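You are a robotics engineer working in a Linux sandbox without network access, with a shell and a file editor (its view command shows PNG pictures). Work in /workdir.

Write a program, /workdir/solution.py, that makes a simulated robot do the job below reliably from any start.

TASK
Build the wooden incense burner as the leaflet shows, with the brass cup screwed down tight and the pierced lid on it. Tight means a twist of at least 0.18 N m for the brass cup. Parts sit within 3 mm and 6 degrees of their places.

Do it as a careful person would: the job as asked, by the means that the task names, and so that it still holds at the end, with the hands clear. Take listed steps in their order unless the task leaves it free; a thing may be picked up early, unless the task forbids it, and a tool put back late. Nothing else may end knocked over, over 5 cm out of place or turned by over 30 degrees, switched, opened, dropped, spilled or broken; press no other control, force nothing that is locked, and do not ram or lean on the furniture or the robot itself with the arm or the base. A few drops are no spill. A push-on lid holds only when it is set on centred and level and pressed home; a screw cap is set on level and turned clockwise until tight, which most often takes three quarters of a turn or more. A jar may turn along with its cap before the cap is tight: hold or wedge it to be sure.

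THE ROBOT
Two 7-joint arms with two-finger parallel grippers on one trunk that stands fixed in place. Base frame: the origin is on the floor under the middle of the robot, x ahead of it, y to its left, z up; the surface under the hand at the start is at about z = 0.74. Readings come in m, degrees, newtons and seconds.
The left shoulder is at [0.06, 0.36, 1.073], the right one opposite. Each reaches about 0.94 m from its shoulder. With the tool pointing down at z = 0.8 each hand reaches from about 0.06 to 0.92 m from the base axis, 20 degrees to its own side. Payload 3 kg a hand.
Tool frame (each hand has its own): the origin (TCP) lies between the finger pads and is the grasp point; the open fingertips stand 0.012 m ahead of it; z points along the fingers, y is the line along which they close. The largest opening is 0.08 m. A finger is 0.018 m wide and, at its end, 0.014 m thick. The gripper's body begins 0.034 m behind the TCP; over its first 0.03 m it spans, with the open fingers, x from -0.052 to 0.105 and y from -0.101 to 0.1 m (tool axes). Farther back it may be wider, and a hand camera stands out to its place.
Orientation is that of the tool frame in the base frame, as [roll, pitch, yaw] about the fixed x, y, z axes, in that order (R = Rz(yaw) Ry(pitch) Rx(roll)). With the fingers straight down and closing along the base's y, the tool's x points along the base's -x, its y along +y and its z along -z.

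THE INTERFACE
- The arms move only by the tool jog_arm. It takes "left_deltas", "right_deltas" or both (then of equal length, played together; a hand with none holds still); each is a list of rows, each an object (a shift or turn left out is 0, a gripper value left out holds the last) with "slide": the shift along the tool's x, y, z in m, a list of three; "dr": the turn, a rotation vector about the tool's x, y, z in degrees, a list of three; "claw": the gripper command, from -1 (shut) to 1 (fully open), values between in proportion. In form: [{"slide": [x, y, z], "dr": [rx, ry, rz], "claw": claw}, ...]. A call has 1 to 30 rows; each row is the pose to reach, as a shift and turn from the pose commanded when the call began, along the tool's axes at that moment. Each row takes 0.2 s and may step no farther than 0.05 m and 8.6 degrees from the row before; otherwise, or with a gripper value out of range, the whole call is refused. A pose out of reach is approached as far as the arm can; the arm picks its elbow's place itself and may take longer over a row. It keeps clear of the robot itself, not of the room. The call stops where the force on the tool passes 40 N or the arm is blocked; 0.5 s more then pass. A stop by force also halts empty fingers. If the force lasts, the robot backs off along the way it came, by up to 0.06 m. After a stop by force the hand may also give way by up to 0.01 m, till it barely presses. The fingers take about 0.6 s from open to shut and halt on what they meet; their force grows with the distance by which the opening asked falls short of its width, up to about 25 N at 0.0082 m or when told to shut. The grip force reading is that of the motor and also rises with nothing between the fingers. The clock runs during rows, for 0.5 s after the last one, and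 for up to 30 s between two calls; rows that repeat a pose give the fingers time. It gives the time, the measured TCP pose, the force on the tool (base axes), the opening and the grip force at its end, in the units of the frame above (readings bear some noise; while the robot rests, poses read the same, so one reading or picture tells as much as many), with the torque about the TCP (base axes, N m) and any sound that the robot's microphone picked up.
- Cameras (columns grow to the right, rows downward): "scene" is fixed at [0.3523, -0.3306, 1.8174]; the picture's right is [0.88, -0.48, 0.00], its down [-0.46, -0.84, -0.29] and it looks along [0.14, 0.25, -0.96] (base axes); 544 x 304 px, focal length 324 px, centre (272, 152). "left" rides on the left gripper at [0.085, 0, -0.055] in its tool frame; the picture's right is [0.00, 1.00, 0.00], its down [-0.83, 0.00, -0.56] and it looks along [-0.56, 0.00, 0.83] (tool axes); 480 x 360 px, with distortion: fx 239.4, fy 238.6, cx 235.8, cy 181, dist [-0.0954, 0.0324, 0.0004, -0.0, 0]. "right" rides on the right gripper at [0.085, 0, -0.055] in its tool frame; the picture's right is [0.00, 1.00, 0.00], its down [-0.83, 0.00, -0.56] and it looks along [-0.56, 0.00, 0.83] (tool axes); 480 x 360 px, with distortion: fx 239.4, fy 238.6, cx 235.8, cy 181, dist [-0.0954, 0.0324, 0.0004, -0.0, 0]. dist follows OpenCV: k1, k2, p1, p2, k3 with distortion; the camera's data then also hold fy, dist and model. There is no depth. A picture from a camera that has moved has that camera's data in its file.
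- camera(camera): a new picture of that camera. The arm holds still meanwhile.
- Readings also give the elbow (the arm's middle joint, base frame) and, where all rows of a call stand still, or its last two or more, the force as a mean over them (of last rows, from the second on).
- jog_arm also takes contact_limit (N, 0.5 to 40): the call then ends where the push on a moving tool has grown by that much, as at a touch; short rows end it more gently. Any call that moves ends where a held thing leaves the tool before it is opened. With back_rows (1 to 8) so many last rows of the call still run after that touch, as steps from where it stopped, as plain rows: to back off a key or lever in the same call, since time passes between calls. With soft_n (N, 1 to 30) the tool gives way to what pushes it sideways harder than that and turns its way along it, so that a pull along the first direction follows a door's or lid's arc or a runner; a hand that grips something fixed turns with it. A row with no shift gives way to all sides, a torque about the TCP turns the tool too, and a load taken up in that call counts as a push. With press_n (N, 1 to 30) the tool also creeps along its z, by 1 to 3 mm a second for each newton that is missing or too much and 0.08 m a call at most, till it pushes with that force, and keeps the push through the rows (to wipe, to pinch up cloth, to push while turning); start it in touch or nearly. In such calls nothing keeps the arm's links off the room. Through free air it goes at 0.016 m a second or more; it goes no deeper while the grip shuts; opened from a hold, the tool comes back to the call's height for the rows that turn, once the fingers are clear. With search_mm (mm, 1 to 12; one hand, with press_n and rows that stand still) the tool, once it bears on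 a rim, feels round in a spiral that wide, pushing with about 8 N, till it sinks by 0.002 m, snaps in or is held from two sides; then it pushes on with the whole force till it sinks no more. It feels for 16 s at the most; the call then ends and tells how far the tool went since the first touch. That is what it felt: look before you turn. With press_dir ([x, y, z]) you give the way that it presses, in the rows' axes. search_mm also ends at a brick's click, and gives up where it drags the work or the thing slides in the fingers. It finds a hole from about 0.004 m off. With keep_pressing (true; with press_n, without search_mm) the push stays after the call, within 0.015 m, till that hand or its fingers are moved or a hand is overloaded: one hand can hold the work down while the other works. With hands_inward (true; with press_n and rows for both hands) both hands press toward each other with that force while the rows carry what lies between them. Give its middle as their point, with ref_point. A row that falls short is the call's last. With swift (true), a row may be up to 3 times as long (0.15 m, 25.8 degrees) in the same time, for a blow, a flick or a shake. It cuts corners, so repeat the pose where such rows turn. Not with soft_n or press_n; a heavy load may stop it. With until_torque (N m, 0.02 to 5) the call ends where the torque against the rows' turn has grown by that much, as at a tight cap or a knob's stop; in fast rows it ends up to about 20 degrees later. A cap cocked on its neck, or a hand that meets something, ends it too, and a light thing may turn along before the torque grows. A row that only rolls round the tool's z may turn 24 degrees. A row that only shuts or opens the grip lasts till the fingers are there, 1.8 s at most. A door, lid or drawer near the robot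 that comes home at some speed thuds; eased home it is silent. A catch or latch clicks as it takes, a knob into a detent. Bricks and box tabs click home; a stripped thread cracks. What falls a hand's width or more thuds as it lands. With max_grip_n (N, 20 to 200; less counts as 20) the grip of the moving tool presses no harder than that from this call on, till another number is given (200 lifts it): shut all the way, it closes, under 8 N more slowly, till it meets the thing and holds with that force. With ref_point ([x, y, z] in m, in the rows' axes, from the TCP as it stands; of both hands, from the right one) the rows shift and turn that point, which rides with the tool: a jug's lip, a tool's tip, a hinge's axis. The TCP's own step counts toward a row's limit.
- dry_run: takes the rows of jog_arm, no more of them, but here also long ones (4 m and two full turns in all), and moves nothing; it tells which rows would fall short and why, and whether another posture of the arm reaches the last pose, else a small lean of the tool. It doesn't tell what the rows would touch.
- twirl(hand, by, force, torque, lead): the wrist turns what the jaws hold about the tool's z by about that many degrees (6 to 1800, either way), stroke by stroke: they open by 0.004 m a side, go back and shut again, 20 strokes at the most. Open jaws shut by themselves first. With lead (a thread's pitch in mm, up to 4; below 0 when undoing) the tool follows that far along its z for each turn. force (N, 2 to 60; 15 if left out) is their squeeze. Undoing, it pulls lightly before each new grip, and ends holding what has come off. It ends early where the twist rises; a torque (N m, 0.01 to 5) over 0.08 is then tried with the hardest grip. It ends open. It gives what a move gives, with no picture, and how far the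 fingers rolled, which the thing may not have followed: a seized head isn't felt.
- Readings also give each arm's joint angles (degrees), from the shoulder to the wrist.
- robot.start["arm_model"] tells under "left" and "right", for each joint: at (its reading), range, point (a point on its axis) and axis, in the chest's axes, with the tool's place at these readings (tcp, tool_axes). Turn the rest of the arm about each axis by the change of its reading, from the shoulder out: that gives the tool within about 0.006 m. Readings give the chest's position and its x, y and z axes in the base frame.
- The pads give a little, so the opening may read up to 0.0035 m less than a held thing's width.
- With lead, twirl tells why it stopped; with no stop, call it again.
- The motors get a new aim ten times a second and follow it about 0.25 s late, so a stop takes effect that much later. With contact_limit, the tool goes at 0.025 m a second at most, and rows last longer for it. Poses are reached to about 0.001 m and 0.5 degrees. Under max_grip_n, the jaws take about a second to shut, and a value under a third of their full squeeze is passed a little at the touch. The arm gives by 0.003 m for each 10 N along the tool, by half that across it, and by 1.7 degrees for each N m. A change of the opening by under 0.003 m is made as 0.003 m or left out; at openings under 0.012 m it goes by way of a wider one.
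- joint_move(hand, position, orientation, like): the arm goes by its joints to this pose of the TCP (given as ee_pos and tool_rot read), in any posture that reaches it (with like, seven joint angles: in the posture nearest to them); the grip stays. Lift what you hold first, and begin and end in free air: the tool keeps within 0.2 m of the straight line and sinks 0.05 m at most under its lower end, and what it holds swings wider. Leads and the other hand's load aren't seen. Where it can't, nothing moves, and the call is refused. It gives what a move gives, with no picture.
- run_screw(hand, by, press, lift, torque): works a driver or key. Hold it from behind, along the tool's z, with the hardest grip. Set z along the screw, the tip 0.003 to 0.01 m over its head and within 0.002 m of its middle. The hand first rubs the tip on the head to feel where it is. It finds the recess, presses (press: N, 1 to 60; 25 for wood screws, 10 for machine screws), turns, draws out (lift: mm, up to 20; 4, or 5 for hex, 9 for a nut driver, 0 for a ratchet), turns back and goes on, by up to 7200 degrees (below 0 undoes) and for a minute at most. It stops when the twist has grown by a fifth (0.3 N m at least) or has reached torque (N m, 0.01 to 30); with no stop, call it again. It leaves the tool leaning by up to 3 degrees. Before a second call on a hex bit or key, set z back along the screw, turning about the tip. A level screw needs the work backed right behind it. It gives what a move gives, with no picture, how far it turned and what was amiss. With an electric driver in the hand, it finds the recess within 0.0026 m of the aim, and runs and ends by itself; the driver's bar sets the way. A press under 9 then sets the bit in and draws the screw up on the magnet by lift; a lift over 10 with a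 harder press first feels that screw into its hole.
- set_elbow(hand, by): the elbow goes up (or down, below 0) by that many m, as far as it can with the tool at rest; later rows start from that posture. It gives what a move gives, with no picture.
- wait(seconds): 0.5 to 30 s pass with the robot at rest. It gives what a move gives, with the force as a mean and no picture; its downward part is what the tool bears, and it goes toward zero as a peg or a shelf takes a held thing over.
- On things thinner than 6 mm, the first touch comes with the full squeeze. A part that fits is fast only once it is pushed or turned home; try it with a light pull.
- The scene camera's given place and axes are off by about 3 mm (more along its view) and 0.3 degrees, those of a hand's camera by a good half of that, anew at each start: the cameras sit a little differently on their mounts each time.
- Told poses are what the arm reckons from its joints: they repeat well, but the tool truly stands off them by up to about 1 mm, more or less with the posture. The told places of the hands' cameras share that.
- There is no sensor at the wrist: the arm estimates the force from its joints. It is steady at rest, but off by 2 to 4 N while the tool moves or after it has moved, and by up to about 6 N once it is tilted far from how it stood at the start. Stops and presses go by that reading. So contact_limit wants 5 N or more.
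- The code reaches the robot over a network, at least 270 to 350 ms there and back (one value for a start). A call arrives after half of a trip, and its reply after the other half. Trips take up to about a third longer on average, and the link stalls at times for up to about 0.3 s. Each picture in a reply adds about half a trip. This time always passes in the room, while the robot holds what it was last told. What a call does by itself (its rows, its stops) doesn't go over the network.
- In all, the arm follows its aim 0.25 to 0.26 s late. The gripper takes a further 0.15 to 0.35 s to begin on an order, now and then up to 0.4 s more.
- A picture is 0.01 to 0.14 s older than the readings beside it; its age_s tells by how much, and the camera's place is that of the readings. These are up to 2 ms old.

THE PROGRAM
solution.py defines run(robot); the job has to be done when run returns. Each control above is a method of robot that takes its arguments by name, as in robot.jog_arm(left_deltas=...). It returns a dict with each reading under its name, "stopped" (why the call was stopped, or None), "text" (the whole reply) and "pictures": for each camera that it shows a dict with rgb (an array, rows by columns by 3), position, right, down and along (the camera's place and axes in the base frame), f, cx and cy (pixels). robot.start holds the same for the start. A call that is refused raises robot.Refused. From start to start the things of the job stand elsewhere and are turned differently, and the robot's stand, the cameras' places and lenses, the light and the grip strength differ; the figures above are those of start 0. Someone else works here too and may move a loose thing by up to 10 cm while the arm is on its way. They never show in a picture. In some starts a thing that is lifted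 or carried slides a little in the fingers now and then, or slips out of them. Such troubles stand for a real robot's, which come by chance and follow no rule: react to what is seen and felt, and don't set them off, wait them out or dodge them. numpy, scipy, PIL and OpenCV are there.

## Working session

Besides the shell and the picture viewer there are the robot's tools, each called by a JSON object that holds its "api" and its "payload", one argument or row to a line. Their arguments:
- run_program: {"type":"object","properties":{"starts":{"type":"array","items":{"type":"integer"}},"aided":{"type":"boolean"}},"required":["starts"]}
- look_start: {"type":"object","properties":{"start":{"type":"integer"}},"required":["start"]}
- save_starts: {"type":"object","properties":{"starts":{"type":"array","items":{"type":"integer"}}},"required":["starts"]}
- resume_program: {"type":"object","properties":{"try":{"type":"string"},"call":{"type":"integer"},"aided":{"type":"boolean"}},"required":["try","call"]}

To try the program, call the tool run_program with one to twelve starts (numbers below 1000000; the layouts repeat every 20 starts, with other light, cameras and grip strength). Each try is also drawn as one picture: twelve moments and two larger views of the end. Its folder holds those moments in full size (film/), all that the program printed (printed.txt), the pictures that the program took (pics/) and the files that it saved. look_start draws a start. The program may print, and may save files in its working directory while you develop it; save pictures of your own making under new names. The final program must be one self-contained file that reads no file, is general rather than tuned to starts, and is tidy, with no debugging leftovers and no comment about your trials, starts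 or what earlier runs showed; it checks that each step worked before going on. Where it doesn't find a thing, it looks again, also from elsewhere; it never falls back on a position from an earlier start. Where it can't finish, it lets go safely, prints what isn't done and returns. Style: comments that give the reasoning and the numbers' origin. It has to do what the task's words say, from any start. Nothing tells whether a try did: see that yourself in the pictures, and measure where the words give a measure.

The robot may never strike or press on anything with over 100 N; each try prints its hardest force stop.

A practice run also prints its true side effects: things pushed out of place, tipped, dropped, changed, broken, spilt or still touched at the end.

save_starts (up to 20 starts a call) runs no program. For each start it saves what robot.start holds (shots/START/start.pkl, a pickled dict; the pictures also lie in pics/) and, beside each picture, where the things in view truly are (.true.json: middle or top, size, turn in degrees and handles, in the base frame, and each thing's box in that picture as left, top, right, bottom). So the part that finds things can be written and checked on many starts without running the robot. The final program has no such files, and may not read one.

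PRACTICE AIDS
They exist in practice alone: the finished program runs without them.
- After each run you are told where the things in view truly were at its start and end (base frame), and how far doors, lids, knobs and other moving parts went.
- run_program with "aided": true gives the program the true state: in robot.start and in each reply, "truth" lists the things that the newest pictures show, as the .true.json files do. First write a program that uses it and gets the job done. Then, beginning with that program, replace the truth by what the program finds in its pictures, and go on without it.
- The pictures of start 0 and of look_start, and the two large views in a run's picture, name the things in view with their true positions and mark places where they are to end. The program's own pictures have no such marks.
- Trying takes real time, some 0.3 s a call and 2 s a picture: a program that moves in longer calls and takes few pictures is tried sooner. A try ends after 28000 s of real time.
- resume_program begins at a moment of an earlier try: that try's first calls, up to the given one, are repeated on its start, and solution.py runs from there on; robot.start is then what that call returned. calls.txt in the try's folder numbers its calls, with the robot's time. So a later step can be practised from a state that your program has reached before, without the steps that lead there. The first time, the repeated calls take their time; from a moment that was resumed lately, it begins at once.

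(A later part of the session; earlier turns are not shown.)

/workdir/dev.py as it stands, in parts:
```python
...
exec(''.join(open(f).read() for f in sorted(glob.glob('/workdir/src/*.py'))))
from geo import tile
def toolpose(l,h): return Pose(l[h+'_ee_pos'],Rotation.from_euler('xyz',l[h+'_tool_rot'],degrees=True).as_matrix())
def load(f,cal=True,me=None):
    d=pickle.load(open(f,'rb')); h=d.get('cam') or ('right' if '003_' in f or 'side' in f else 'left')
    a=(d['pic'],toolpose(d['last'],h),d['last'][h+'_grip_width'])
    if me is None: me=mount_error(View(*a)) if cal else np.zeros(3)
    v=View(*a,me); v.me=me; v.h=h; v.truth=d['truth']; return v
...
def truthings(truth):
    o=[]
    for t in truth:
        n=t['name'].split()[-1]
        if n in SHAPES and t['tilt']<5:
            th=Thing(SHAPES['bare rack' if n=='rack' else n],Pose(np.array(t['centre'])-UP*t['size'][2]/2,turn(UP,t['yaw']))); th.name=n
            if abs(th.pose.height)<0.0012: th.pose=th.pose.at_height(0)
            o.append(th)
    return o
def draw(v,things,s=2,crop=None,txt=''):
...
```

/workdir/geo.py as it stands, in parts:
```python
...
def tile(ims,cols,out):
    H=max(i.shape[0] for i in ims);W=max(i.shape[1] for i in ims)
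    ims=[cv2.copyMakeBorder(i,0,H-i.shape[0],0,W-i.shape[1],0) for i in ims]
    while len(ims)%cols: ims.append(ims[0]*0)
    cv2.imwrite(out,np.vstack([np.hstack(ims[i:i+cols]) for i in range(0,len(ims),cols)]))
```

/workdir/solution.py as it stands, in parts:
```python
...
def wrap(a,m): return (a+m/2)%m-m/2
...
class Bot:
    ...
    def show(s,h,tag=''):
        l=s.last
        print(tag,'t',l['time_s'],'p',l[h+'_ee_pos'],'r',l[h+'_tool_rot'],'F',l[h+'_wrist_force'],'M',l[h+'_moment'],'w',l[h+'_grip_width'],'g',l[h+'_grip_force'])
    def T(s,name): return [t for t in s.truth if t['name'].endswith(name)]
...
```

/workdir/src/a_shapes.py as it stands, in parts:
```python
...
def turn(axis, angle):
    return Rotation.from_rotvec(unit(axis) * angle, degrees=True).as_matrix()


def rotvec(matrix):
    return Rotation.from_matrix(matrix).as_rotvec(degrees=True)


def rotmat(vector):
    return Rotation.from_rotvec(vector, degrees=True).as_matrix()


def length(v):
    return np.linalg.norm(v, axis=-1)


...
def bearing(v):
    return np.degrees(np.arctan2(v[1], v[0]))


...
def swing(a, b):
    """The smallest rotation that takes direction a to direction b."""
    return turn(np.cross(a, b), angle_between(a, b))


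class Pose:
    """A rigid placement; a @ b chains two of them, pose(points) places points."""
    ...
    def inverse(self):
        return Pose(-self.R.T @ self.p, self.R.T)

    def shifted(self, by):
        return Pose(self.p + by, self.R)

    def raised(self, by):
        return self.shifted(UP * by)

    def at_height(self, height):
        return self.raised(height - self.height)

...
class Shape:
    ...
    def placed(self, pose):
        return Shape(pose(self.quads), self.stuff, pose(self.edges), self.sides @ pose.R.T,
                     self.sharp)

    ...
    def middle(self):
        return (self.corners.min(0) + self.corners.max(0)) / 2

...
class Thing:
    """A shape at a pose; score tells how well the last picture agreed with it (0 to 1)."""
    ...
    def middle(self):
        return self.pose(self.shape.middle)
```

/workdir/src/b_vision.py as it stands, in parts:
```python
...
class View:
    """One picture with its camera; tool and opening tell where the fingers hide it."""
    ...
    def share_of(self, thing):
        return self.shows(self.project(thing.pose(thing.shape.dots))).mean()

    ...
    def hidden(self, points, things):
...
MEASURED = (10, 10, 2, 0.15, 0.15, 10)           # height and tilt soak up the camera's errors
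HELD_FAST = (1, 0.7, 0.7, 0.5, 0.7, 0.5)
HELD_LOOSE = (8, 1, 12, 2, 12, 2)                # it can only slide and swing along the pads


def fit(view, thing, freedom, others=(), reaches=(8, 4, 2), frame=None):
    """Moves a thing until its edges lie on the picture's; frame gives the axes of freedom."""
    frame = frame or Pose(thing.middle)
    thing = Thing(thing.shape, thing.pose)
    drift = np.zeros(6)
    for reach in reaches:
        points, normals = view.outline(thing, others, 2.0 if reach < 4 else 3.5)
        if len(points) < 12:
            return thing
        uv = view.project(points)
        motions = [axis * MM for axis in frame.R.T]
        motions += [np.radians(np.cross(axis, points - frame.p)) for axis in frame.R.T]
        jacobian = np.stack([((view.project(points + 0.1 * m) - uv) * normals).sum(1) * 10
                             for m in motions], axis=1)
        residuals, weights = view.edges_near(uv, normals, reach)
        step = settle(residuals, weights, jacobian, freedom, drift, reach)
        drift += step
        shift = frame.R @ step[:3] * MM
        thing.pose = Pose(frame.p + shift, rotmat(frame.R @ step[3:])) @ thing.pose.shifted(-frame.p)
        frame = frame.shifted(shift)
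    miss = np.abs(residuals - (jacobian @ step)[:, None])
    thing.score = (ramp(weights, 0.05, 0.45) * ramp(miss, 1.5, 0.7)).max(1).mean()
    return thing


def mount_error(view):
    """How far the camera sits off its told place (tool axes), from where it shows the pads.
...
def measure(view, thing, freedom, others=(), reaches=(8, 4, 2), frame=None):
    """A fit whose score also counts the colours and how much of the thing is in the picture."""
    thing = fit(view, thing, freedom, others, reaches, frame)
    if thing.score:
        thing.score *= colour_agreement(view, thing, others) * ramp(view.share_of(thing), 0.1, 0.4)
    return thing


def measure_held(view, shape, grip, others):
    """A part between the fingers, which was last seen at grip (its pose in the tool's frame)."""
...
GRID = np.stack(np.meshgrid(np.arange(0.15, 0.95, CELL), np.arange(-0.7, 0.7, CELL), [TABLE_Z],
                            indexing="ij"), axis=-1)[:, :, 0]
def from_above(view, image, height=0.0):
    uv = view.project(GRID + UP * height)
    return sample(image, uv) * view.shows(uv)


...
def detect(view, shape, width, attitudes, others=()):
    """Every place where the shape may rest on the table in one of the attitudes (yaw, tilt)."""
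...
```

```bash
cd /workdir && cat > src/c_hands.py <<'E'
# ---------------------------------------------------------------- the hands

class Setback(Exception):
    """A step didn't work out; it is begun again with a fresh look."""


DOWN = np.diag([-1.0, 1.0, -1.0])
HIGH = 0.30          # TCP height at which the hand passes over the 0.265 m leaflet
TOUCH_N = 12         # the force reading jumps by up to 6 N where a move turns back


def hand_pose(p, yaw, lean=(0, 0, 0)):
    """Fingers down with the camera behind them, then leant (a rotation vector) and yawed."""
    return Pose(p, turn(UP, yaw) @ rotmat(lean) @ DOWN)


def yaw_and_lean(pose):
    yaw = Pose(R=swing(pose.axis, -UP) @ pose.R).yaw
    return yaw, rotvec(turn(UP, -yaw) @ pose.R @ DOWN)


def hand_boxes(opening):
    """Lower and upper corners, in the tool's frame, of boxes round the half of a hand at +y."""
    y = opening / MM / 2
    return np.array([[(-9, y, -8), (9, y + 15, 10)],             # fingertip
                     [(-10.5, y + 8, -22), (10.5, y + 24, -8)],  # finger
                     [(-10.5, y + 8, -36), (10.5, y + 27, -22)],
                     [(-32, 0, -110), (32, 101, -34)],           # palm
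                     [(-52, 0, -260), (52, 50, -45)],            # wrist and its plug
                     [(0, 0, -90), (105, 30, -40)]]) * MM        # camera


def clearance(tool, opening, points):
    """The smallest gap between a hand and the points or the table."""
    low, high = hand_boxes(opening).transpose(1, 0, 2)
    local = tool.inverse()(points[length(points - tool.p) < 0.3])[:, None]
    local[..., 1] = abs(local[..., 1])
    beyond = np.maximum(low - local, local - high)
    gaps = length(np.maximum(beyond, 0)) + np.minimum(beyond.max(-1), 0)
    x, y, z = tool.R[2]
    heights = tool.height + np.minimum(low * [x, -abs(y), z], high * [x, -abs(y), z]).sum(1)
    # The wrist joint, 0.06 m in radius, lies 0.207 m behind the TCP and 0.088 m off its axis.
    wrist = tool.height - 0.207 * z - 0.088 * np.hypot(x, y) - 0.06
    return min(gaps.min(initial=1), heights.min(), wrist)


class Hand:
    def __init__(self, robot, name):
        self.robot, self.name, self.reply = robot, name, robot.start
        self.side = 1 if name == "left" else -1
        self.shoulder = np.add(self.reply["chest position"],
                               self.reply["arm_model"][name]["point"][0])
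        self.aim, self.samples = self.pose, 1
        self.mount_errors = []
        self.view_of(self.reply["pictures"][name])

    def reading(self, key):
        return self.reply[f"{self.name}_{key}"]

    @property
    def pose(self):
        angles = self.reading("tool_rot")
        return Pose(self.reading("ee_pos"), Rotation.from_euler("xyz", angles, True).as_matrix())

    @property
    def width(self):
        return self.reading("grip_width")

    def view_of(self, picture):
        if not self.mount_errors or (self.width > 0.078 and self.pose.height > 0.25):
            self.mount_errors.append(mount_error(View(picture, self.pose, self.width)))
        return View(picture, self.pose, self.width, np.median(self.mount_errors, axis=0))

    def look(self):
        return self.view_of(self.robot.camera(camera=self.name)["pictures"][self.name])

    def stretch(self, pose):
        return length((pose.p - self.shoulder)[:2])

    def middle_yaw(self, pose):
        """The yaw at which the last joint is in the middle of its range of +-164 degrees."""
        return bearing(pose.p - self.shoulder) - 45 * self.side

    def wrist_turn(self, pose):
        return wrap(yaw_and_lean(pose)[0] - self.middle_yaw(pose))

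    def path(self, start, goal, step):
        """A straight way on which the wrist turns through its middle, never past its stop."""
        a, b = (np.r_[pose.p, self.middle_yaw(pose) + self.wrist_turn(pose), yaw_and_lean(pose)[1]]
                for pose in (start, goal))
        angle = abs(b[3] - a[3]) + length(b[4:] - a[4:])
        count = int(max(length(b[:3] - a[:3]) / step, angle / 8)) + 1
        return [hand_pose(q[:3], q[3], q[4:]) for q in np.linspace(a, b, count + 1)[1:]]

    def rows(self, poses, opening=None):
        claw = {} if opening is None else {"claw": opening / 0.04 - 1}
        steps = [self.aim.inverse() @ pose for pose in poses]
        return {f"{self.name}_deltas": [{"slide": step.p.round(6).tolist(),
                                         "dr": rotvec(step.R).round(4).tolist(), **claw}
                                        for step in steps]}

    def play(self, poses, opening=None, **options):
        """Runs through the poses; tells why it was stopped, or None."""
        for first in range(0, len(poses), 20):       # no call turns by more than half a circle
            part = poses[first:first + 20]
            self.reply = self.robot.jog_arm(**self.rows(part, opening), **options)
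            self.follow_aim(part[-1], bool(self.reply["stopped"]) or "press_n" in options)
            if self.reply["stopped"]:
                return self.reply["stopped"]
        return None

    def follow_aim(self, goal, loaded):
        """Rows count from the commanded pose, which isn't told: average the readings for it."""
        miss = goal.inverse() @ self.pose
        self.samples = 0 if loaded or length(miss.p) > 4 * MM else self.samples + 1
        share = 1 / np.clip(self.samples, 1, 6)
        self.aim = goal @ Pose(share * miss.p, rotmat(share * rotvec(miss.R)))

    def go(self, goal, opening=None, step=0.04, **options):
        """A move through free air, which has to arrive."""
        stopped = self.play(self.path(self.aim, goal, step), opening, **options)
        if stopped or length(self.pose.p - goal.p) > 15 * MM:
            raise Setback(f"the {self.name} hand didn't get through ({stopped or 'out of reach'})")

    def creep(self, goal):
        self.go(goal, step=5 * MM, contact_limit=TOUCH_N)

    def feel(self, goal, limit=TOUCH_N):
        """Goes on at 10 mm a second until it touches; tells whether it did."""
        return bool(self.play(self.path(self.aim, goal, 2 * MM), contact_limit=limit))

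    def grip(self, opening):
        self.play([self.aim], opening)

    def rise(self, height):
        """Straight up; the first 20 mm slowly, as a peg may have to leave its hole."""
        start = self.aim
        if height > start.height + 5 * MM:
            clear = start.at_height(min(height, start.height + 20 * MM))
            self.play(self.path(start, clear, 5 * MM) + self.path(clear, start.at_height(height), 0.03))

    def travel(self, goal, opening=None):
        self.rise(min(goal.height, 0.24))            # above the finished burner, 0.219 m high
        self.go(goal, opening)

    def reaches(self, *goals):
        poses = [self.aim.at_height(max(self.aim.height, goals[0].height))]
        for goal in goals:
            poses += self.path(poses[-1], goal, 0.04)[::-4][::-1]
        return "every row is in reach" in self.robot.dry_run(**self.rows(poses[:30]))["text"]

    def park(self):
        """Beside the work, out of the other arm's way."""
        goal = hand_pose([0.42, 0.5 * self.side, TABLE_Z + HIGH], 0)
        if length(self.pose.p - goal.p) > 0.02:
            self.travel(goal)


E
cat > src/d_table.py <<'E'
# ---------------------------------------------------------------- what stands on the table

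FOUND = 0.45         # right fits score 0.55 to 0.9, a model on the wrong spot rarely over 0.4
# The width of each thing's patch of colour, and the yaws from which a search for it sets out.
SEARCHES = {"burner": (0.11, (0, 30, 60)), "crown": (0.11, (0, 30, 60)),
            "rack": (0.1, (0, 45, 90, 135)), "cup": (0.05, (0,)), "lid": (0.05, (0,)),
            "pillar": (0.03, ())}
# The tilts at which a part that has fallen can come to rest.
TUMBLED = {"pillar": (90,), "cup": (75, 90, 180), "lid": (117,)}


class Table:
    """The things last seen on the table, by name; "burner" is the foot and all that is on it."""

    def __init__(self):
        self.shapes = {name: SHAPES.get(name, SHAPES["foot"]) for name in SEARCHES}
        self.things = {}
        self.racked = []         # the pillars that stand in the rack
        self.tumbled = set()     # names of parts that may have fallen
        self.white = np.zeros(GRID.shape[:2], bool)
        self.paint = np.zeros(GRID.shape[:2], bool)

    def others(self, name):
        return [thing for other, thing in self.things.items() if other != name]

    def update(self, view, wanted=None, held=()):
        """Takes in a picture.  The wanted thing is forgotten unless this picture shows it."""
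        self.white |= from_above(view, view.white) > 0.5
        self.paint |= from_above(view, view.paint) > 0.5
        things = {}
        # Things of one size and colour compete for a place; the large may hide the small.
        for rivals in (("burner", "crown", "rack"), ("cup", "lid", "pillar")):
            screens = [*held, *things.values()]
            claims = [(name, thing) for name in rivals if name in self.shapes
                      for thing in self.candidates(view, name, name == wanted, screens)]
            for name, thing in sorted(claims, key=lambda claim: -claim[1].score):
                taken = any(length((thing.middle - things[other].middle)[:2])
                            < 0.3 * (SEARCHES[name][0] + SEARCHES[other][0])
                            for other in things if other in rivals)
                if thing.score > FOUND and name not in things and not taken:
                    things[name] = thing
        if things.get("rack") is not self.things.get("rack"):
            self.racked = pillars_in(view, things["rack"], held) if "rack" in things else []
        self.things = things

    def candidates(self, view, name, wanted, screens):
        width, yaws = SEARCHES[name]
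        attitudes = [(yaw, 0) for yaw in yaws]
        if name in self.tumbled:
            attitudes += [(yaw, tilt) for tilt in TUMBLED.get(name, ()) for yaw in range(0, 360, 45)]
        found = detect(view, self.shapes[name], width, attitudes, screens)
        old = self.things.get(name)
        if old:
            screens = [*screens, *self.others(name)]
            found.append(measure(view, grounded(self.shapes[name], old.pose), MEASURED, screens, WIDE))
            in_sight = (view.share_of(old) > 0.95 and length(old.middle - view.pose.p) < 0.42
                        and not (screens and view.hidden(old.middle[None], screens)[0]))
            if not (wanted or in_sight):
                found.append(old)
        return found

    def leaflet(self):
        """Points on its face: it rises from the front of the white patch, leaning back 30 degrees."""
        sheet = cv2.morphologyEx((self.white & ~self.paint).astype(np.uint8), cv2.MORPH_OPEN,
                                 np.ones((2, 5), np.uint8))
        columns = np.flatnonzero(sheet.any(0))
        edge = GRID[sheet.argmax(0)[columns], columns]
        return np.concatenate([edge + [0.55 * h, 0, h] for h in np.arange(0, 0.27, 0.02)])

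    def obstacles(self, without=None):
        things = self.others("rack") + self.racked
        if "rack" in self.things:
            things.append(Thing(SHAPES["bare rack"], self.things["rack"].pose))
        return np.concatenate([self.leaflet()] + [thing.pose(thing.shape.dots)
                                                  for thing in things if thing is not without])


def grounded(shape, pose):
    """The thing set exactly on the table, so that errors don't add up from fit to fit."""
    pose = Pose(pose.p, turn(UP, pose.yaw)) if pose.tilt < 5 else pose
    return Thing(shape, pose.raised(TABLE_Z - pose(shape.corners)[:, 2].min()))


def pillars_in(view, rack, held):
    block = Thing(SHAPES["bare rack"], rack.pose)
    places = [Thing(SHAPES["pillar"], rack.pose @ seat) for seat in RACK_SEATS]
    found = [measure(view, place, SEATED, [block, *held, *(p for p in places if p is not place)])
             for place in places]
    return [pillar for pillar in found if pillar.score > FOUND]


E
cat > src/e_build.py <<'E'
# ---------------------------------------------------------------- building

# Per part: the jaws' opening before the grip, and the least and most they may read with it.
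JAWS = {"pillar": (34, 12, 19), "crown": (30, 3, 9), "cup": (76, 44, 55), "lid": (36, 10, 16)}
# How far above its seat a part first meets the burner: the pillar's peg, the rod through the
# crown's floor, the rod in the cup's base, the lid's lip.
FIRST_TOUCH = {"pillar": 10 * MM, "crown": 25 * MM, "cup": 10 * MM, "lid": 7.5 * MM}
THREAD = 4.5 * MM    # the cup rests this far above its seat until it is turned
# Heights of the pillar's upper collar, the cup's wall above the crown's horns, the lid's knob.
GRIP_HEIGHTS = {"pillar": 56 * MM, "cup": 44 * MM, "lid": 44 * MM}
# Hand positions from which the cameras, tipped 15 degrees downward, cover the table.
LOOKOUTS = [(0.45, -0.33), (0.47, -0.08), (0.47, 0.18), (0.58, -0.42), (0.58, -0.2),
            (0.56, 0.05), (0.58, 0.36), (0.38, 0.3), (0.38, -0.2)]


def grasps(name, lying):
    """Poses of the tool in a part's own frame, each with a penalty for leaning."""
    if name == "crown":
        # The crown is wider than the jaws, so they pinch a wall, which flares by 21.5 degrees.
        return [(hand_pose(turn(UP, yaw) @ [0, 46.5 * side * MM, 32 * MM], yaw, (-21.5 * side, 0, 0)), 0)
                for yaw in range(0, 360, 90) for side in (-1, 1)]
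    # Slantwise to the rack, the next pillar is neither in the fingers' nor in the camera's way.
    yaws = (55, 125, 235, 305) if name == "pillar" else range(0, 360, 15)
    return [(hand_pose(UP * GRIP_HEIGHTS[name], yaw, (0, lean, 0)), abs(lean))
            for yaw in yaws for lean in (0, -22, 22)]


def without_spin(pose, like):
    """A round part's pose, spun about its own axis so as to be as near to another as it gets."""
    return Pose(pose.p, swing(like.axis, pose.axis) @ like.R)


class Builder:
    def __init__(self, robot):
        self.hands = [Hand(robot, "left"), Hand(robot, "right")]
        self.hand = self.hands[1]    # one hand works at a time
        self.table = Table()
        self.holes = list(PILLAR_SEATS)
        self.part = None             # name of the part in the fingers
        self.grip = None             # its pose in the tool's frame

    def use(self, hand):
        self.hands[hand is self.hands[0]].park()
        self.hand = hand

    # ------------------------------------------------------------ looking

    def look(self, wanted):
        """A new picture; gives it with the held part, if any, as measured in it."""
        view = self.hand.look()
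        held = [self.measure_grip(view)] if self.part else []
        self.table.update(view, wanted, held)
        return view

    def measure_grip(self, view):
        held = measure_held(view, SHAPES[self.part], self.grip, list(self.table.things.values()))
        log('held', self.part, held, view.tool.inverse() @ held.pose)  #DEV
        if self.hand.width < 2 * MM or held.score < 0.25:
            raise Setback(f"the {self.part} isn't where it should be in the fingers")
        self.grip = view.tool.inverse() @ held.pose
        return held

    def search(self, name, found):
        """Looks from one place after another, the nearest first, until found() holds."""
        places = list(LOOKOUTS)
        while not found():
            if not places:
                self.table.tumbled.add(name)
                raise Setback(f"the {name} is nowhere to be seen")
            x, y = min(places, key=lambda xy: length(xy - self.hand.pose.p[:2]))
            places.remove((x, y))
            pose = hand_pose([x, y, TABLE_Z + HIGH], 0, (0, 15, 0))
            if not self.part:
                self.use(self.hands[y < 0])
            if self.hand.stretch(pose) < 0.72:
                self.hand.travel(pose, None if self.part else 0.08)
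                self.look(None)

    def find(self, name):
        self.search(name, lambda: name in self.table.things)
        return self.table.things[name]

    def loose(self, name):
        """The known parts of that name that still wait, a fallen pillar before the racked ones."""
        things = self.table.things
        return [things[name]] if name in things else self.table.racked * (name == "pillar")

    # ------------------------------------------------------------ choosing the hand's pose

    def carry_height(self):
        """The height at which a held part's underside clears the burner, with room to slide."""
        return self.table.shapes["burner"].corners[:, 2].max() + 25 * MM

    def choose(self, options, opening, height, without=None):
        """Of options (tool pose, penalty, anything), the roomiest that the hand can get to."""
        points = self.table.obstacles(without)
        ranked = []
        for tool, penalty, extra in options:
            wrist = self.hand.wrist_turn(tool)
            if abs(wrist) < 135:
                gap = min(clearance(tool.raised(up), opening, points) for up in (0, 0.03, 0.08))
                # 20 mm of room is plenty; beyond that the wrist's comfort decides.
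                cost = penalty + abs(wrist - 25 * self.hand.side) / 25 - min(gap / MM, 20)
                if gap > 0:
                    ranked.append((cost, len(ranked), tool, extra))
        for cost, _, tool, extra in sorted(ranked)[:40]:
            if self.hand.reaches(tool.at_height(height), tool):
                log('choose', round(cost, 1), round(self.hand.wrist_turn(tool)), tool, len(ranked))  #DEV
                return tool, extra
        raise Setback("the hand has no free way to get there")

    # ------------------------------------------------------------ picking up

    def pick(self, name):
        burner = self.find("burner")
        self.search(name, lambda: self.loose(name))
        thing = min(self.loose(name), key=lambda part: length(part.middle - burner.middle))
        self.use(min(self.hands, key=lambda h: max(h.stretch(thing.pose), h.stretch(burner.pose))))
        opening, least, most = np.array(JAWS[name]) * MM
        thing, tool = self.hover_over(name, thing, opening)
        tool, thing = self.close_in(name, thing, tool)
        self.hand.creep(tool)
        self.hand.grip(0)
        log('grip', name, self.hand.width)  #DEV
        if not least < self.hand.width < most:
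            self.let_go(opening)
            raise Setback(f"the fingers didn't close on the {name}")
        self.part, self.grip = name, self.hand.pose.inverse() @ thing.pose
        self.table.things.pop(name, None)
        self.table.racked = [p for p in self.table.racked if length(p.middle - thing.middle) > 0.02]

    def hover_over(self, name, thing, opening):
        """Goes above the part and looks; follows it if someone has moved it meanwhile."""
        height = self.carry_height() + 30 * MM
        for _ in range(4):
            options = [(thing.pose @ grasp, penalty, None)
                       for grasp, penalty in grasps(name, thing.pose.tilt > 20)]
            tool, _ = self.choose(options, opening, height, thing)
            self.hand.travel(tool.at_height(height), opening)
            self.look("rack" if thing in self.table.racked else name)
            expected = thing.middle
            thing = min(self.loose(name), key=lambda p: length(p.middle - expected), default=None)
            if thing is None:
                break
            if length(thing.middle - expected) < 8 * MM:
                return thing, tool.shifted(thing.middle - expected)
        raise Setback(f"the {name} isn't where it was")

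    def close_in(self, name, thing, tool):
        """A last look from 35 mm before the grip; gives the grip and the part as seen there."""
        self.hand.go(tool @ Pose(-UP * 70 * MM))
        self.hand.creep(tool @ Pose(-UP * 35 * MM))
        view = self.hand.look()
        if thing in self.table.racked:
            block = Thing(SHAPES["bare rack"], self.table.things["rack"].pose)
            start = Thing(thing.shape, thing.pose.at_height(RACK_SEATS[0].p[2]))
            seen = measure(view, start, SEATED, [block], WIDE)
        else:
            seen = measure(view, grounded(thing.shape, thing.pose), MEASURED,
                           self.table.others(name), WIDE)
        log('close', name, seen)  #DEV
        if seen.score < FOUND or length(seen.middle - thing.middle) > 8 * MM:
            raise Setback(f"the {name} isn't where it was")
        nearest = min((seen.pose @ grasp for grasp, _ in grasps(name, seen.pose.tilt > 20)),
                      key=lambda pose: length(pose.p - tool.p) / MM + length(rotvec(pose.R @ tool.R.T)))
        self.hand.go(nearest @ Pose(-UP * 30 * MM))
        return nearest, seen

    def let_go(self, opening):
        self.hand.grip(opening)
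        self.part = None
        self.hand.go(self.hand.aim @ Pose(-UP * 40 * MM), step=10 * MM)

    # ------------------------------------------------------------ joining

    def hover_at(self, base, seats):
        """Carries the part over one of the seats on a base and looks; gives that seat."""
        yaws = range(0, 360, 90) if self.part == "crown" else np.arange(22.5, 360, 45)
        seats = [seat @ Pose(R=turn(UP, yaw)) for seat in seats for yaw in yaws]
        for _ in range(4):
            if self.part != "crown":
                self.grip = without_spin(self.grip, Pose(R=DOWN))
            grasp = self.grip.inverse()
            height = self.carry_height() + grasp.p[2]
            self.hand.rise(height)
            self.check_hold()
            pose = self.find(base).pose
            tool, seat = self.choose([(pose @ seat @ grasp, 0, seat) for seat in seats],
                                     self.release_opening(), height)
            self.hand.go(tool.at_height(height), step=0.03)
            self.look(base)
            if base in self.table.things:
                moved = (self.table.things[base].pose @ seat @ self.grip.inverse()).inverse() @ tool
                if length(moved.p) < 8 * MM and moved.tilt < 5:
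                    return seat
        raise Setback(f"the {base} isn't where it was")

    def check_hold(self):
        if self.hand.width < 2 * MM:
            raise Setback(f"the {self.part} slipped out of the fingers")

    def release_opening(self):
        return self.hand.width + 11 * MM     # any wider, and a finger by the cup meets the crown

    def compare(self, base, seat):
        """The held part's pose and that of its seat, both from one new picture."""
        view = self.hand.look()
        held = self.measure_grip(view)
        old = self.table.things[base]
        seen = measure(view, grounded(old.shape, old.pose), MEASURED, [held], WIDE)
        if seen.score < FOUND:
            raise Setback(f"the {base} isn't where it was")
        self.table.things[base] = seen
        goal = seen.pose @ seat
        log('compare', seen, 'off', ((held.pose.p - goal.p) / MM).round(1))  #DEV
        return held.pose, goal if self.part == "crown" else without_spin(goal, held.pose)

    def align(self, base, seat):
        """Brings the part to 5 mm above its first touch, centred to within 0.6 mm."""
        gap = FIRST_TOUCH[self.part] + 5 * MM
        self.hand.creep((self.table.things[base].pose @ seat).raised(gap) @ self.grip.inverse())
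        for _ in range(5):
            held, goal = self.compare(base, seat)
            shift, angles = goal.raised(gap).p - held.p, rotvec(goal.R @ held.R.T)
            if length(shift[:2]) < 0.6 * MM and length(angles) < (0.7 if self.part == "crown" else 2):
                return goal.p - held.p
            # The joints stick by about 0.5 mm and then overshoot, so go only most of the way.
            nudge = Pose(held.p + 0.8 * shift, rotmat(0.8 * angles) @ held.R) @ held.inverse()
            self.hand.go(nudge @ self.hand.aim, step=5 * MM)
        return 0.2 * shift - UP * gap

    def join(self, base, seats):
        """Sets the held part into one of the seats and sees that it is home; keeps hold of it."""
        seat = self.hover_at(base, seats)
        way = self.align(base, seat)
        # 3 mm past the seat, the arm's give makes a push of 10 N.
        self.hand.feel(self.hand.aim.raised(way[2] - 3 * MM))
        log('push', self.hand.reading('wrist_force'), self.hand.reply['stopped'])  #DEV
        held, goal = self.compare(base, seat)
        off = held.p - goal.p - UP * THREAD * (self.part == "cup")
        if off[2] > 2.2 * MM or length(off[:2]) > 3 * MM or held.tilt > 4:
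            # Let go of now, a jammed part could spring away: the retry draws it out first.
            raise Setback(f"the {self.part} didn't go home")
        return seat

    def mount(self, name, seat):
        """Lets go of a joined part and checks from above that it stays in its seat."""
        self.let_go(self.release_opening())
        view = self.hand.look()
        old = self.table.things["burner"]
        shape = old.shape + SHAPES[name].placed(seat)
        burner = measure(view, grounded(shape, old.pose), MEASURED, (), WIDE)
        goal = burner.pose @ seat
        part = measure(view, Thing(SHAPES[name], goal), SEATED, [Thing(old.shape, burner.pose)])
        log('mounted', name, burner, part, 'off', ((part.pose.p - goal.p) / MM).round(1))  #DEV
        if part.score < 0.3 or length(part.pose.p - goal.p) > 3 * MM:
            self.table.tumbled.add(name)
            raise Setback(f"the {name} didn't stay in its seat")
        self.table.things["burner"], self.table.shapes["burner"] = burner, shape
        if name != "pillar":
            del self.table.shapes[name]

    # ------------------------------------------------------------ screwing

    def twist(self, angle, press):
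        """Turns the cup clockwise, pressing down; gives the torque against the turn."""
        hand = self.hand
        axis = Pose((hand.aim @ self.grip).p)
        steps = np.linspace(0, -angle, int(np.ceil(angle / 8)) + 1)[1:]
        poses = [axis @ Pose(R=turn(UP, step)) @ axis.inverse() @ hand.aim for step in steps]
        stopped = hand.play(poses, press_n=press, press_dir=(-hand.aim.R[2]).tolist())
        if stopped:
            raise Setback(f"the cup couldn't be turned ({stopped})")
        return hand.reading("moment")[2]

    def take_cup_anew(self):
        hand = self.hand
        hand.grip(self.release_opening())
        centre = (hand.pose @ self.grip).at_height(SEATS["cup"].p[2] + 46 * MM)
        hand.go(hand_pose(centre.p, hand.middle_yaw(centre) + 122))
        hand.grip(0)
        self.grip = hand.pose.inverse() @ centre.raised(-46 * MM)

    def screw(self):
        """Turns the cup until it resists with 0.3 N m, the 0.18 asked plus the reading's error.

        A press of 9 N holds the burner down: it then only turns along at about 0.5 N m.
        """
        free = []
        for _ in range(120):
            if self.hand.wrist_turn(self.hand.pose) < -95:
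                self.take_cup_anew()
            torque = self.twist(30, 9)
            log('tw', len(free), torque, self.hand.pose, self.hand.reading('wrist_force'))  #DEV
            if len(free) > 8 and torque > np.median(free) + 0.2:
                torques = [self.twist(2, 9) for _ in range(8)]
                log('tight?', round(np.mean(torques) - np.median(free), 2), np.median(free), torques)  #DEV
                if np.mean(torques) > np.median(free) + 0.3:
                    return
            free.append(torque)
        raise Setback("the cup doesn't get tight")

    # ------------------------------------------------------------ the leaflet's steps

    def add(self, name):
        if not self.part:
            self.pick(name)
        if name == "pillar":
            # The far holes first, so that no pillar stands between the camera and the next.
            burner = self.find("burner")
            hole = max(self.holes, key=lambda seat: self.hand.stretch(burner.pose @ seat))
            self.join("burner", [hole])
            self.mount(name, hole)
            self.holes.remove(hole)
            return
        self.join("burner", [SEATS[name]])
        if name == "cup":
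            self.screw()
        self.mount(name, SEATS[name])

    def back_off(self):
        self.hand.rise(self.carry_height() + 60 * MM)
        if self.part and self.hand.width < 2 * MM:
            self.table.tumbled.add(self.part)
            self.part = None

    def insist(self, step, *arguments):
        for _ in range(8):
            try:
                step(*arguments)
                return True
            except Setback as reason:
                print(f"Trying again: {reason}.")
                self.back_off()
        return False

    def survey(self):
        names = {"burner", "rack", "crown", "cup", "lid"}
        self.search("kit", lambda: names <= set(self.table.things))

    def build(self):
        """Gives the parts that are not in place."""
        todo = ["pillar"] * 4 + ["crown", "cup", "lid"]
        self.insist(self.survey)
        while todo and self.insist(self.add, todo[0]):
            todo.pop(0)
        self.hand.park()
        return todo


def run(robot):
    todo = Builder(robot).build()
    print(f"Not done: {', '.join(todo)}." if todo else "The incense burner is built.")
E
cat > devlog.py <<'E'


# DEV ONLY
import pickle as _pk
_N = [0, 0]
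def _f(x):
    if isinstance(x, Thing): return _f(x.pose) + f's{x.score:.2f}'
    if isinstance(x, Pose): return '(%.1f %.1f %.1f y%.1f t%.1f)' % (*(x.p / MM), x.yaw, min(x.tilt, 180 - x.tilt) if x.tilt > 150 else x.tilt)
    return str(x)
def log(*a):
    open('log.txt', 'a').write(f'{_N[0]} ' + ' '.join(_f(x) for x in a) + '\n')
class _Spy:
    def __init__(s, r): s._r = r; s.start = r.start; s.Refused = r.Refused; s.truth = None
    def __getattr__(s, n):
        def f(**k):
            _N[0] += 1
            o = getattr(s._r, n)(**k); s.truth = o.get('truth')
            ex = [l[:150] for l in o['text'].split('\n') if l.startswith(('heard', 'stopped')) and 'changed by as much' not in l or 'fall short' in l]
            if ex: log('  >>', n, *ex)
            return o
        return f
_view_of = Hand.view_of
def _vo(s, pic):
    v = _view_of(s, pic)
    _pk.dump({'pic': pic, 'cam': s.name, 'truth': s.robot.truth, 'me': np.median(s.mount_errors, axis=0), 'last': {k: x for k, x in s.reply.items() if k != 'pictures'}}, open(f'{_N[0]:03d}{s.name[0]}.pkl', 'wb'))
    return v
Hand.view_of = _vo
_update = Table.update
def _up(s, view, wanted=None, held=()):
    old = dict(s.things); _update(s, view, wanted, held)
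    log('table', wanted, *[f'{n}{_f(t)}' if t is not old.get(n) else n for n, t in s.things.items()], 'racked', [round(float(p.score), 2) for p in s.racked])
Table.update = _up
_run = run
_print = print
def print(*a):
    log('PRINT', *a); _print(_N[0], *a)
def run(robot):
    _run(_Spy(robot))
E
cat > build.sh <<'E'
#!/bin/bash
# build.sh [final]  : dev build has log.txt + pkl pictures; final strips #DEV lines
cd /workdir
if [ "$1" = final ]; then cat src/*.py | grep -v '#DEV$' > solution.py; else cat src/*.py devlog.py $1 > solution.py; fi
python -m py_compile solution.py && wc -l solution.py
E
chmod +x build.sh
python - <<'E'
s=open('src/b_vision.py').read()
s=s.replace('''HELD_FAST = (''','''SEATED = (5, 5, 1, 0.7, 0.7, 2)
HELD_FAST = (''')
s=s.replace('''def fit(view, thing''','''# How far each round of a fit looks for edges, in pixels; close up, 20 are about 10 mm.
WIDE = (20, 10, 5, 2)


def fit(view, thing''').replace('along the pads\n\n\n','along the pads\n')
open('src/b_vision.py','w').write(s)
E
sed -i 's/^from geo import tile/from geo import tile\nlog=lambda *a:None/' dev.py
./build.sh
```

```text
1224 solution.py
```

{"api": "run_program", "payload": {
  "starts": [21]
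}}

```text
start 21: the program ran to its end; ended at 328 s after 201 calls; force stops 0; side effects: burner cup is still touched; picture: runs/014_start21/film.png
truly, at the start (base frame, m): burner foot middle [0.652, 0.058, 0.806], turned 19.0 degrees; brass pillar middle [0.536, 0.351, 0.791], turned -80.0 degrees; brass pillar middle [0.544, 0.306, 0.791], turned -80.0 degrees; brass pillar middle [0.552, 0.261, 0.791], turned -80.0 degrees; brass pillar middle [0.56, 0.215, 0.791], turned -80.0 degrees; burner crown middle [0.593, -0.21, 0.77], turned -70.0 degrees; pierced lid middle [0.636, -0.336, 0.766], turned -69.0 degrees; brass cup middle [0.637, -0.423, 0.766], turned -58.0 degrees; pillar rack middle [0.548, 0.283, 0.753], turned -80.0 degrees; leaflet middle [0.859, 0.093, 0.873], turned -94.0 degrees
truly, at the end (base frame, m): burner foot middle [0.652, 0.058, 0.806], turned 19.0 degrees; brass pillar middle [0.616, 0.076, 0.821], turned -103.0 degrees; brass pillar middle [0.669, 0.094, 0.821], turned -103.0 degrees; brass pillar middle [0.635, 0.023, 0.821], turned -148.0 degrees; brass pillar middle [0.688, 0.041, 0.821], turned -103.0 degrees; burner crown middle [0.652, 0.059, 0.877], turned -71.0 degrees; pierced lid middle [0.636, -0.336, 0.766], turned -69.0 degrees; brass cup middle [0.425, -0.5, 1.021], turned -82.0 degrees; pillar rack middle [0.548, 0.283, 0.753], turned -80.0 degrees
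133 Trying again: the cup didn't go home.
141 Trying again: the cup didn't go home.
151 Trying again: the cup didn't go home.
159 Trying again: the cup didn't go home.
169 Trying again: the cup didn't go home.
183 Trying again: the cup didn't go home.
191 Trying again: the cup didn't go home.
199 Trying again: the cup didn't go home.
201 Not done: cup, lid.
```

```bash
cd /workdir && cut -c1-230 runs/014_start21/log.txt | awk '$1<38 || ($1>92 && $1<152)'
```

```text
3 table None burner(652.8 59.4 739.5 y19.2 t0.1)s0.92 crown(594.2 -209.4 740.9 y20.5 t0.0)s0.87 lid(636.9 -335.8 740.4 y14.9 t0.0)s0.89 cup(637.1 -422.0 741.5 y0.8 t0.0)s0.83 racked []
5 table None burner crown(594.3 -209.6 741.0 y20.4 t0.0)s0.82 rack(549.6 285.6 738.1 y-260.2 t0.0)s0.57 lid cup racked [0.72, 0.79, 0.76]
7 choose -9.1 36 (562.1 218.3 810.0 y-25.1 t0.0) 9
9 table rack rack(548.9 283.5 739.4 y-260.2 t0.0)s0.93 burner crown lid cup racked [0.68, 0.72, 0.78, 0.81]
12 close pillar (561.0 215.0 755.9 y-260.2 t0.3)s0.76
15 grip pillar 0.0158
17 choose -6.3 24 (687.9 41.7 841.8 y-48.3 t0.1) 6
19 held pillar (688.1 41.9 895.9 y-48.1 t0.9)s0.50 (0.2 0.5 55.9 y-0.0 t0.9)
19 table burner rack burner(652.4 58.3 740.8 y19.1 t0.1)s0.85 crown(593.4 -210.2 739.9 y20.2 t0.0)s0.84 lid cup racked [0.72, 0.78, 0.81]
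21 held pillar (688.1 41.9 802.0 y-48.5 t0.7)s0.60 (0.4 0.7 55.7 y0.0 t1.1)
21 compare (652.1 58.1 740.3 y18.9 t0.1)s0.73 off [ 0.5  1.1 15.6]
23 held pillar (687.4 40.8 802.0 y-48.6 t0.1)s0.63 (0.3 0.9 55.2 y-0.0 t1.1)
23 compare (652.3 58.3 740.5 y18.9 t0.1)s0.75 off [-0.3 -0.1 15.4]
24 push [-0.4, -0.4, 5.3] None
25 held pillar (687.7 40.8 786.5 y-48.4 t0.1)s0.54 (1.1 1.0 55.4 y-0.1 t1.2)
25 compare (652.3 58.3 740.0 y18.9 t0.2)s0.80 off [-0.  -0.1  0.4]
28 mounted pillar (652.3 58.4 740.4 y18.8 t0.1)s0.70 (687.6 40.9 786.5 y18.7 t0.0)s0.80 off [-0.1 -0.1  0. ]
29 choose -9.0 31 (553.4 260.5 811.5 y-25.3 t0.2) 9
32 table rack rack(549.0 283.4 739.0 y-260.2 t0.1)s0.92 burner(652.3 55.9 738.4 y18.8 t0.1)s0.89 crown lid cup racked [0.7, 0.76, 0.77]
35 close pillar (553.0 260.3 755.7 y-260.0 t0.3)s0.73
93 mounted pillar (652.1 57.5 740.5 y19.0 t0.1)s0.75 (616.5 74.9 786.8 y19.0 t0.0)s0.65 off [-0.   0.   0.2]
96 choose -10.3 -45 (577.1 -166.4 771.4 y20.1 t21.5) 6
98 table crown rack crown(593.7 -209.2 740.4 y20.4 t0.1)s0.88 burner(651.6 58.9 740.5 y19.3 t0.0)s0.79 lid(636.8 -335.9 739.6 y14.9 t0.0)s0.93 cup(636.3 -421.1 741.0 y-3.4 t0.0)s0.93 racked []
101 close crown (593.5 -209.1 740.8 y20.5 t0.1)s0.87
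104 grip crown 0.0055
106 choose -18.4 -64 (635.7 103.0 878.3 y19.4 t21.5) 3
108 held crown (650.7 60.0 895.9 y19.5 t0.3)s0.84 (-0.4 -30.3 46.9 y-0.1 t21.5)
108 table burner rack burner(652.1 58.7 740.4 y19.2 t0.0)s0.77 lid cup racked []
110 held crown (652.0 58.8 876.7 y19.4 t0.2)s0.84 (-0.4 -30.6 46.4 y-0.0 t21.5)
110 compare (652.2 58.6 740.1 y19.3 t0.1)s0.78 off [-0.   0.1 30.6]
111 push [-0.4, -1.1, 4.9] None
112 held crown (652.6 59.2 847.0 y19.4 t0.3)s0.84 (-0.4 -30.6 46.1 y-0.0 t21.3)
112 compare (652.2 58.8 740.1 y19.2 t0.2)s0.78 off [0.7 0.2 0.9]
115 mounted crown (652.1 59.1 740.9 y19.3 t0.1)s0.81 (652.3 59.3 846.8 y19.3 t0.2)s0.77 off [ 0.3 -0.  -0.1]
116 choose -19.5 -12 (636.3 -421.1 785.0 y26.6 t0.0) 54
119 table cup rack burner lid(636.1 -335.4 740.5 y-1.4 t0.0)s0.88 cup(635.7 -423.2 743.6 y7.6 t0.1)s0.87 racked []
122 close cup (635.7 -423.0 742.0 y9.8 t0.2)s0.71
125 grip cup 0.052
127 choose -5.0 -38 (651.3 58.5 905.2 y41.8 t0.1) 6
129 held cup (652.3 59.3 931.1 y41.6 t0.3)s0.63 (-1.1 0.2 44.2 y0.0 t0.2)
129 table burner rack(547.8 285.5 737.9 y-260.0 t0.1)s0.95 burner(652.5 58.6 740.9 y19.4 t0.0)s0.83 lid racked []
131 held cup (652.8 58.7 876.7 y41.7 t0.3)s0.56 (-1.2 0.0 43.9 y0.0 t0.1)
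131 compare (652.4 58.9 740.7 y19.4 t0.1)s0.81 off [ 0.5 -0.3 15. ]
132 push [-0.9, -0.8, -1.3] stopped in row 7 (right hand): the force on the tool changed by as much as was asked; the commanded pose now lies on the row's line, as far along as the tool got
133 held cup (652.4 58.4 871.9 y41.7 t0.4)s0.50 (-1.3 0.2 43.8 y0.0 t0.1)
133 compare (652.3 58.9 740.9 y19.4 t0.1)s0.76 off [ 0.1 -0.6 10. ]
133 PRINT Trying again: the cup didn't go home.
135 choose -5.5 -38 (651.3 57.9 905.7 y41.9 t0.0) 6
137 held cup (651.4 58.9 931.4 y41.9 t0.3)s0.61 (-0.8 0.0 44.5 y0.1 t0.1)
137 table burner rack(547.6 285.8 737.5 y-259.9 t0.1)s0.94 burner(652.3 58.8 740.7 y19.4 t0.0)s0.82 lid racked []
139 held cup (652.3 59.3 876.5 y42.0 t0.3)s0.62 (-1.0 -0.1 44.8 y0.0 t0.2)
139 compare (652.3 58.8 740.8 y19.4 t0.1)s0.80 off [ 0.1  0.3 14.7]
140 push [-0.3, -0.4, 0.3] stopped in row 7 (right hand): the force on the tool changed by as much as was asked; the commanded pose now lies on the row's line, as far along as the tool got
141 held cup (652.0 58.9 872.0 y42.0 t0.4)s0.52 (-0.9 -0.1 44.1 y0.0 t0.3)
141 compare (652.3 58.7 740.8 y19.4 t0.1)s0.76 off [-0.2  0.  10.2]
141 PRINT Trying again: the cup didn't go home.
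143 choose -5.7 -38 (651.4 58.2 905.9 y41.9 t0.2) 6
145 held cup (652.9 59.1 931.9 y42.0 t0.3)s0.58 (-1.0 -0.2 44.2 y0.0 t0.2)
145 table burner rack(547.6 285.6 738.1 y-259.9 t0.1)s0.95 burner(652.3 58.9 740.9 y19.4 t0.0)s0.85 lid racked []
147 held cup (652.3 59.6 877.4 y42.0 t0.3)s0.57 (-0.8 -0.0 43.9 y0.0 t0.2)
147 compare (652.0 58.8 740.8 y19.4 t0.1)s0.83 off [ 0.2  0.8 15.5]
149 held cup (652.2 58.6 876.6 y42.0 t0.2)s0.61 (-0.7 0.1 43.8 y0.0 t0.3)
149 compare (652.2 58.8 740.8 y19.4 t0.1)s0.82 off [ 0.  -0.3 14.8]
150 push [-0.9, 0.0, 0.3] stopped in row 7 (right hand): the force on the tool changed by as much as was asked; the commanded pose now lies on the row's line, as far along as the tool got
151 held cup (651.7 58.3 871.3 y42.0 t0.3)s0.52 (-0.6 0.1 44.1 y0.0 t0.4)
151 compare (652.2 58.8 740.7 y19.4 t0.1)s0.79 off [-0.5 -0.6  9.6]
151 PRINT Trying again: the cup didn't go home.
```

```bash
cd /workdir && for s in 0 1 3 8; do grep -A4 "INHAND cup" runs/012_start$s/printed.txt | cut -c1-200; done; awk '$1>151' runs/014_start21/log.txt | grep -A2 push | grep compare; cat > t8.py <<'E'
from dev import *
def ld(f):
    d=pickle.load(open(f,'rb')); return load(f,me=d['me'])
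def burner(n):
    sh=SHAPES['foot']
    for s in PILLAR_SEATS: sh=sh+SHAPES['pillar'].placed(s)
    for m in ['crown','cup','lid'][:n]: sh=sh+SHAPES[m].placed(SEATS[m])
    return sh
if __name__=='__main__':
  ims=[]
  for f in('131r','133r'):
    v=ld(f'runs/014_start21/{f}.pkl'); print(v.me*1000)
    B=Thing(burner(1),Pose([.652,.0585,.74],turn(UP,19.3))); h=measure_held(v,SHAPES['cup'],Pose([0,0,.044],DOWN),[B]); B=measure(v,B,MEASURED,[h],WIDE)
    ims.append(draw(v,[h,B],2))
  tile(ims,2,'v/a.png')
E
python t8.py
```

```text
INHAND cup [ 1.8  1.  43.5] 0
   truth: foot [0.493, -0.03, 0.806] y93 t0 | cup [0.493, -0.03, 0.901] y120 t0
   >> ['stopped in row 11 (right hand): touch']
down t 189.1 p [0.4942, -0.0295, 0.9087] r [179.7, -0.1, -134.9] F [-0.1, 0.8, 3.1] M [-0.05, -0.28, -0.15] w 0.052 g 25.0
   truth: foot [0.493, -0.03, 0.806] y93 t0 | cup [0.493, -0.03, 0.891] y121 t0
INHAND cup [-0.9  0.2 43.8] 0
   truth: foot [0.652, 0.058, 0.806] y19 t0 | cup [0.652, 0.058, 0.902] y-53 t0
   >> ['stopped in row 11 (right hand): touch']
down t 190.8 p [0.6514, 0.0574, 0.9093] r [180.0, 0.2, -135.3] F [-0.4, -0.1, 0.6] M [-0.12, -0.15, -0.2] w 0.0518 g 25.2
   truth: foot [0.652, 0.058, 0.806] y19 t0 | cup [0.652, 0.058, 0.891] y-53 t0
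INHAND cup [-0.8  0.1 43.9] 0
   truth: foot [0.53, -0.019, 0.806] y80 t0 | cup [0.53, -0.018, 0.901] y-168 t0
   >> ['stopped in row 8 (right hand): touch']
down t 191.4 p [0.5289, -0.0189, 0.9102] r [-179.8, 0.1, -135.1] F [1.9, -0.7, -0.2] M [0.0, 0.28, -0.18] w 0.0515 g 36.4
   truth: foot [0.529, -0.019, 0.806] y80 t0 | cup [0.529, -0.019, 0.891] y-169 t0
INHAND cup [-0.1  0.1 43.7] 0
   truth: foot [0.675, -0.105, 0.806] y79 t0 | cup [0.676, -0.105, 0.902] y-139 t0
down t 194.4 p [0.6755, -0.1054, 0.9092] r [179.9, 0.0, -135.2] F [-6.1, -3.8, 8.5] M [0.1, 0.16, 0.0] w 0.0522 g 43.1
   truth: foot [0.675, -0.105, 0.806] y79 t0 | cup [0.675, -0.105, 0.891] y-140 t0
stroke t 197.9 p [0.6758, -0.1056, 0.9089] r [-180.0, 0.1, 132.6] F [-5.3, -3.3, 6.5] M [0.2, 0.13, 0.04] w 0.0522 g 42.9
159 compare (652.3 58.8 741.0 y19.4 t0.1)s0.78 off [-0.  -0.5  9.9]
169 compare (652.2 58.9 740.8 y19.4 t0.1)s0.77 off [-0.4 -1.   8.8]
183 compare (652.4 59.0 740.8 y19.4 t0.1)s0.78 off [-0.7  0.   9.9]
191 compare (652.2 58.9 740.7 y19.4 t0.1)s0.75 off [-0.4 -0.2  9.8]
199 compare (652.3 59.1 740.9 y19.4 t0.1)s0.82 off [ 0.  -0.6  9.8]
[ 3.   2.2 -0.4]
[ 3.   2.2 -0.4]
```

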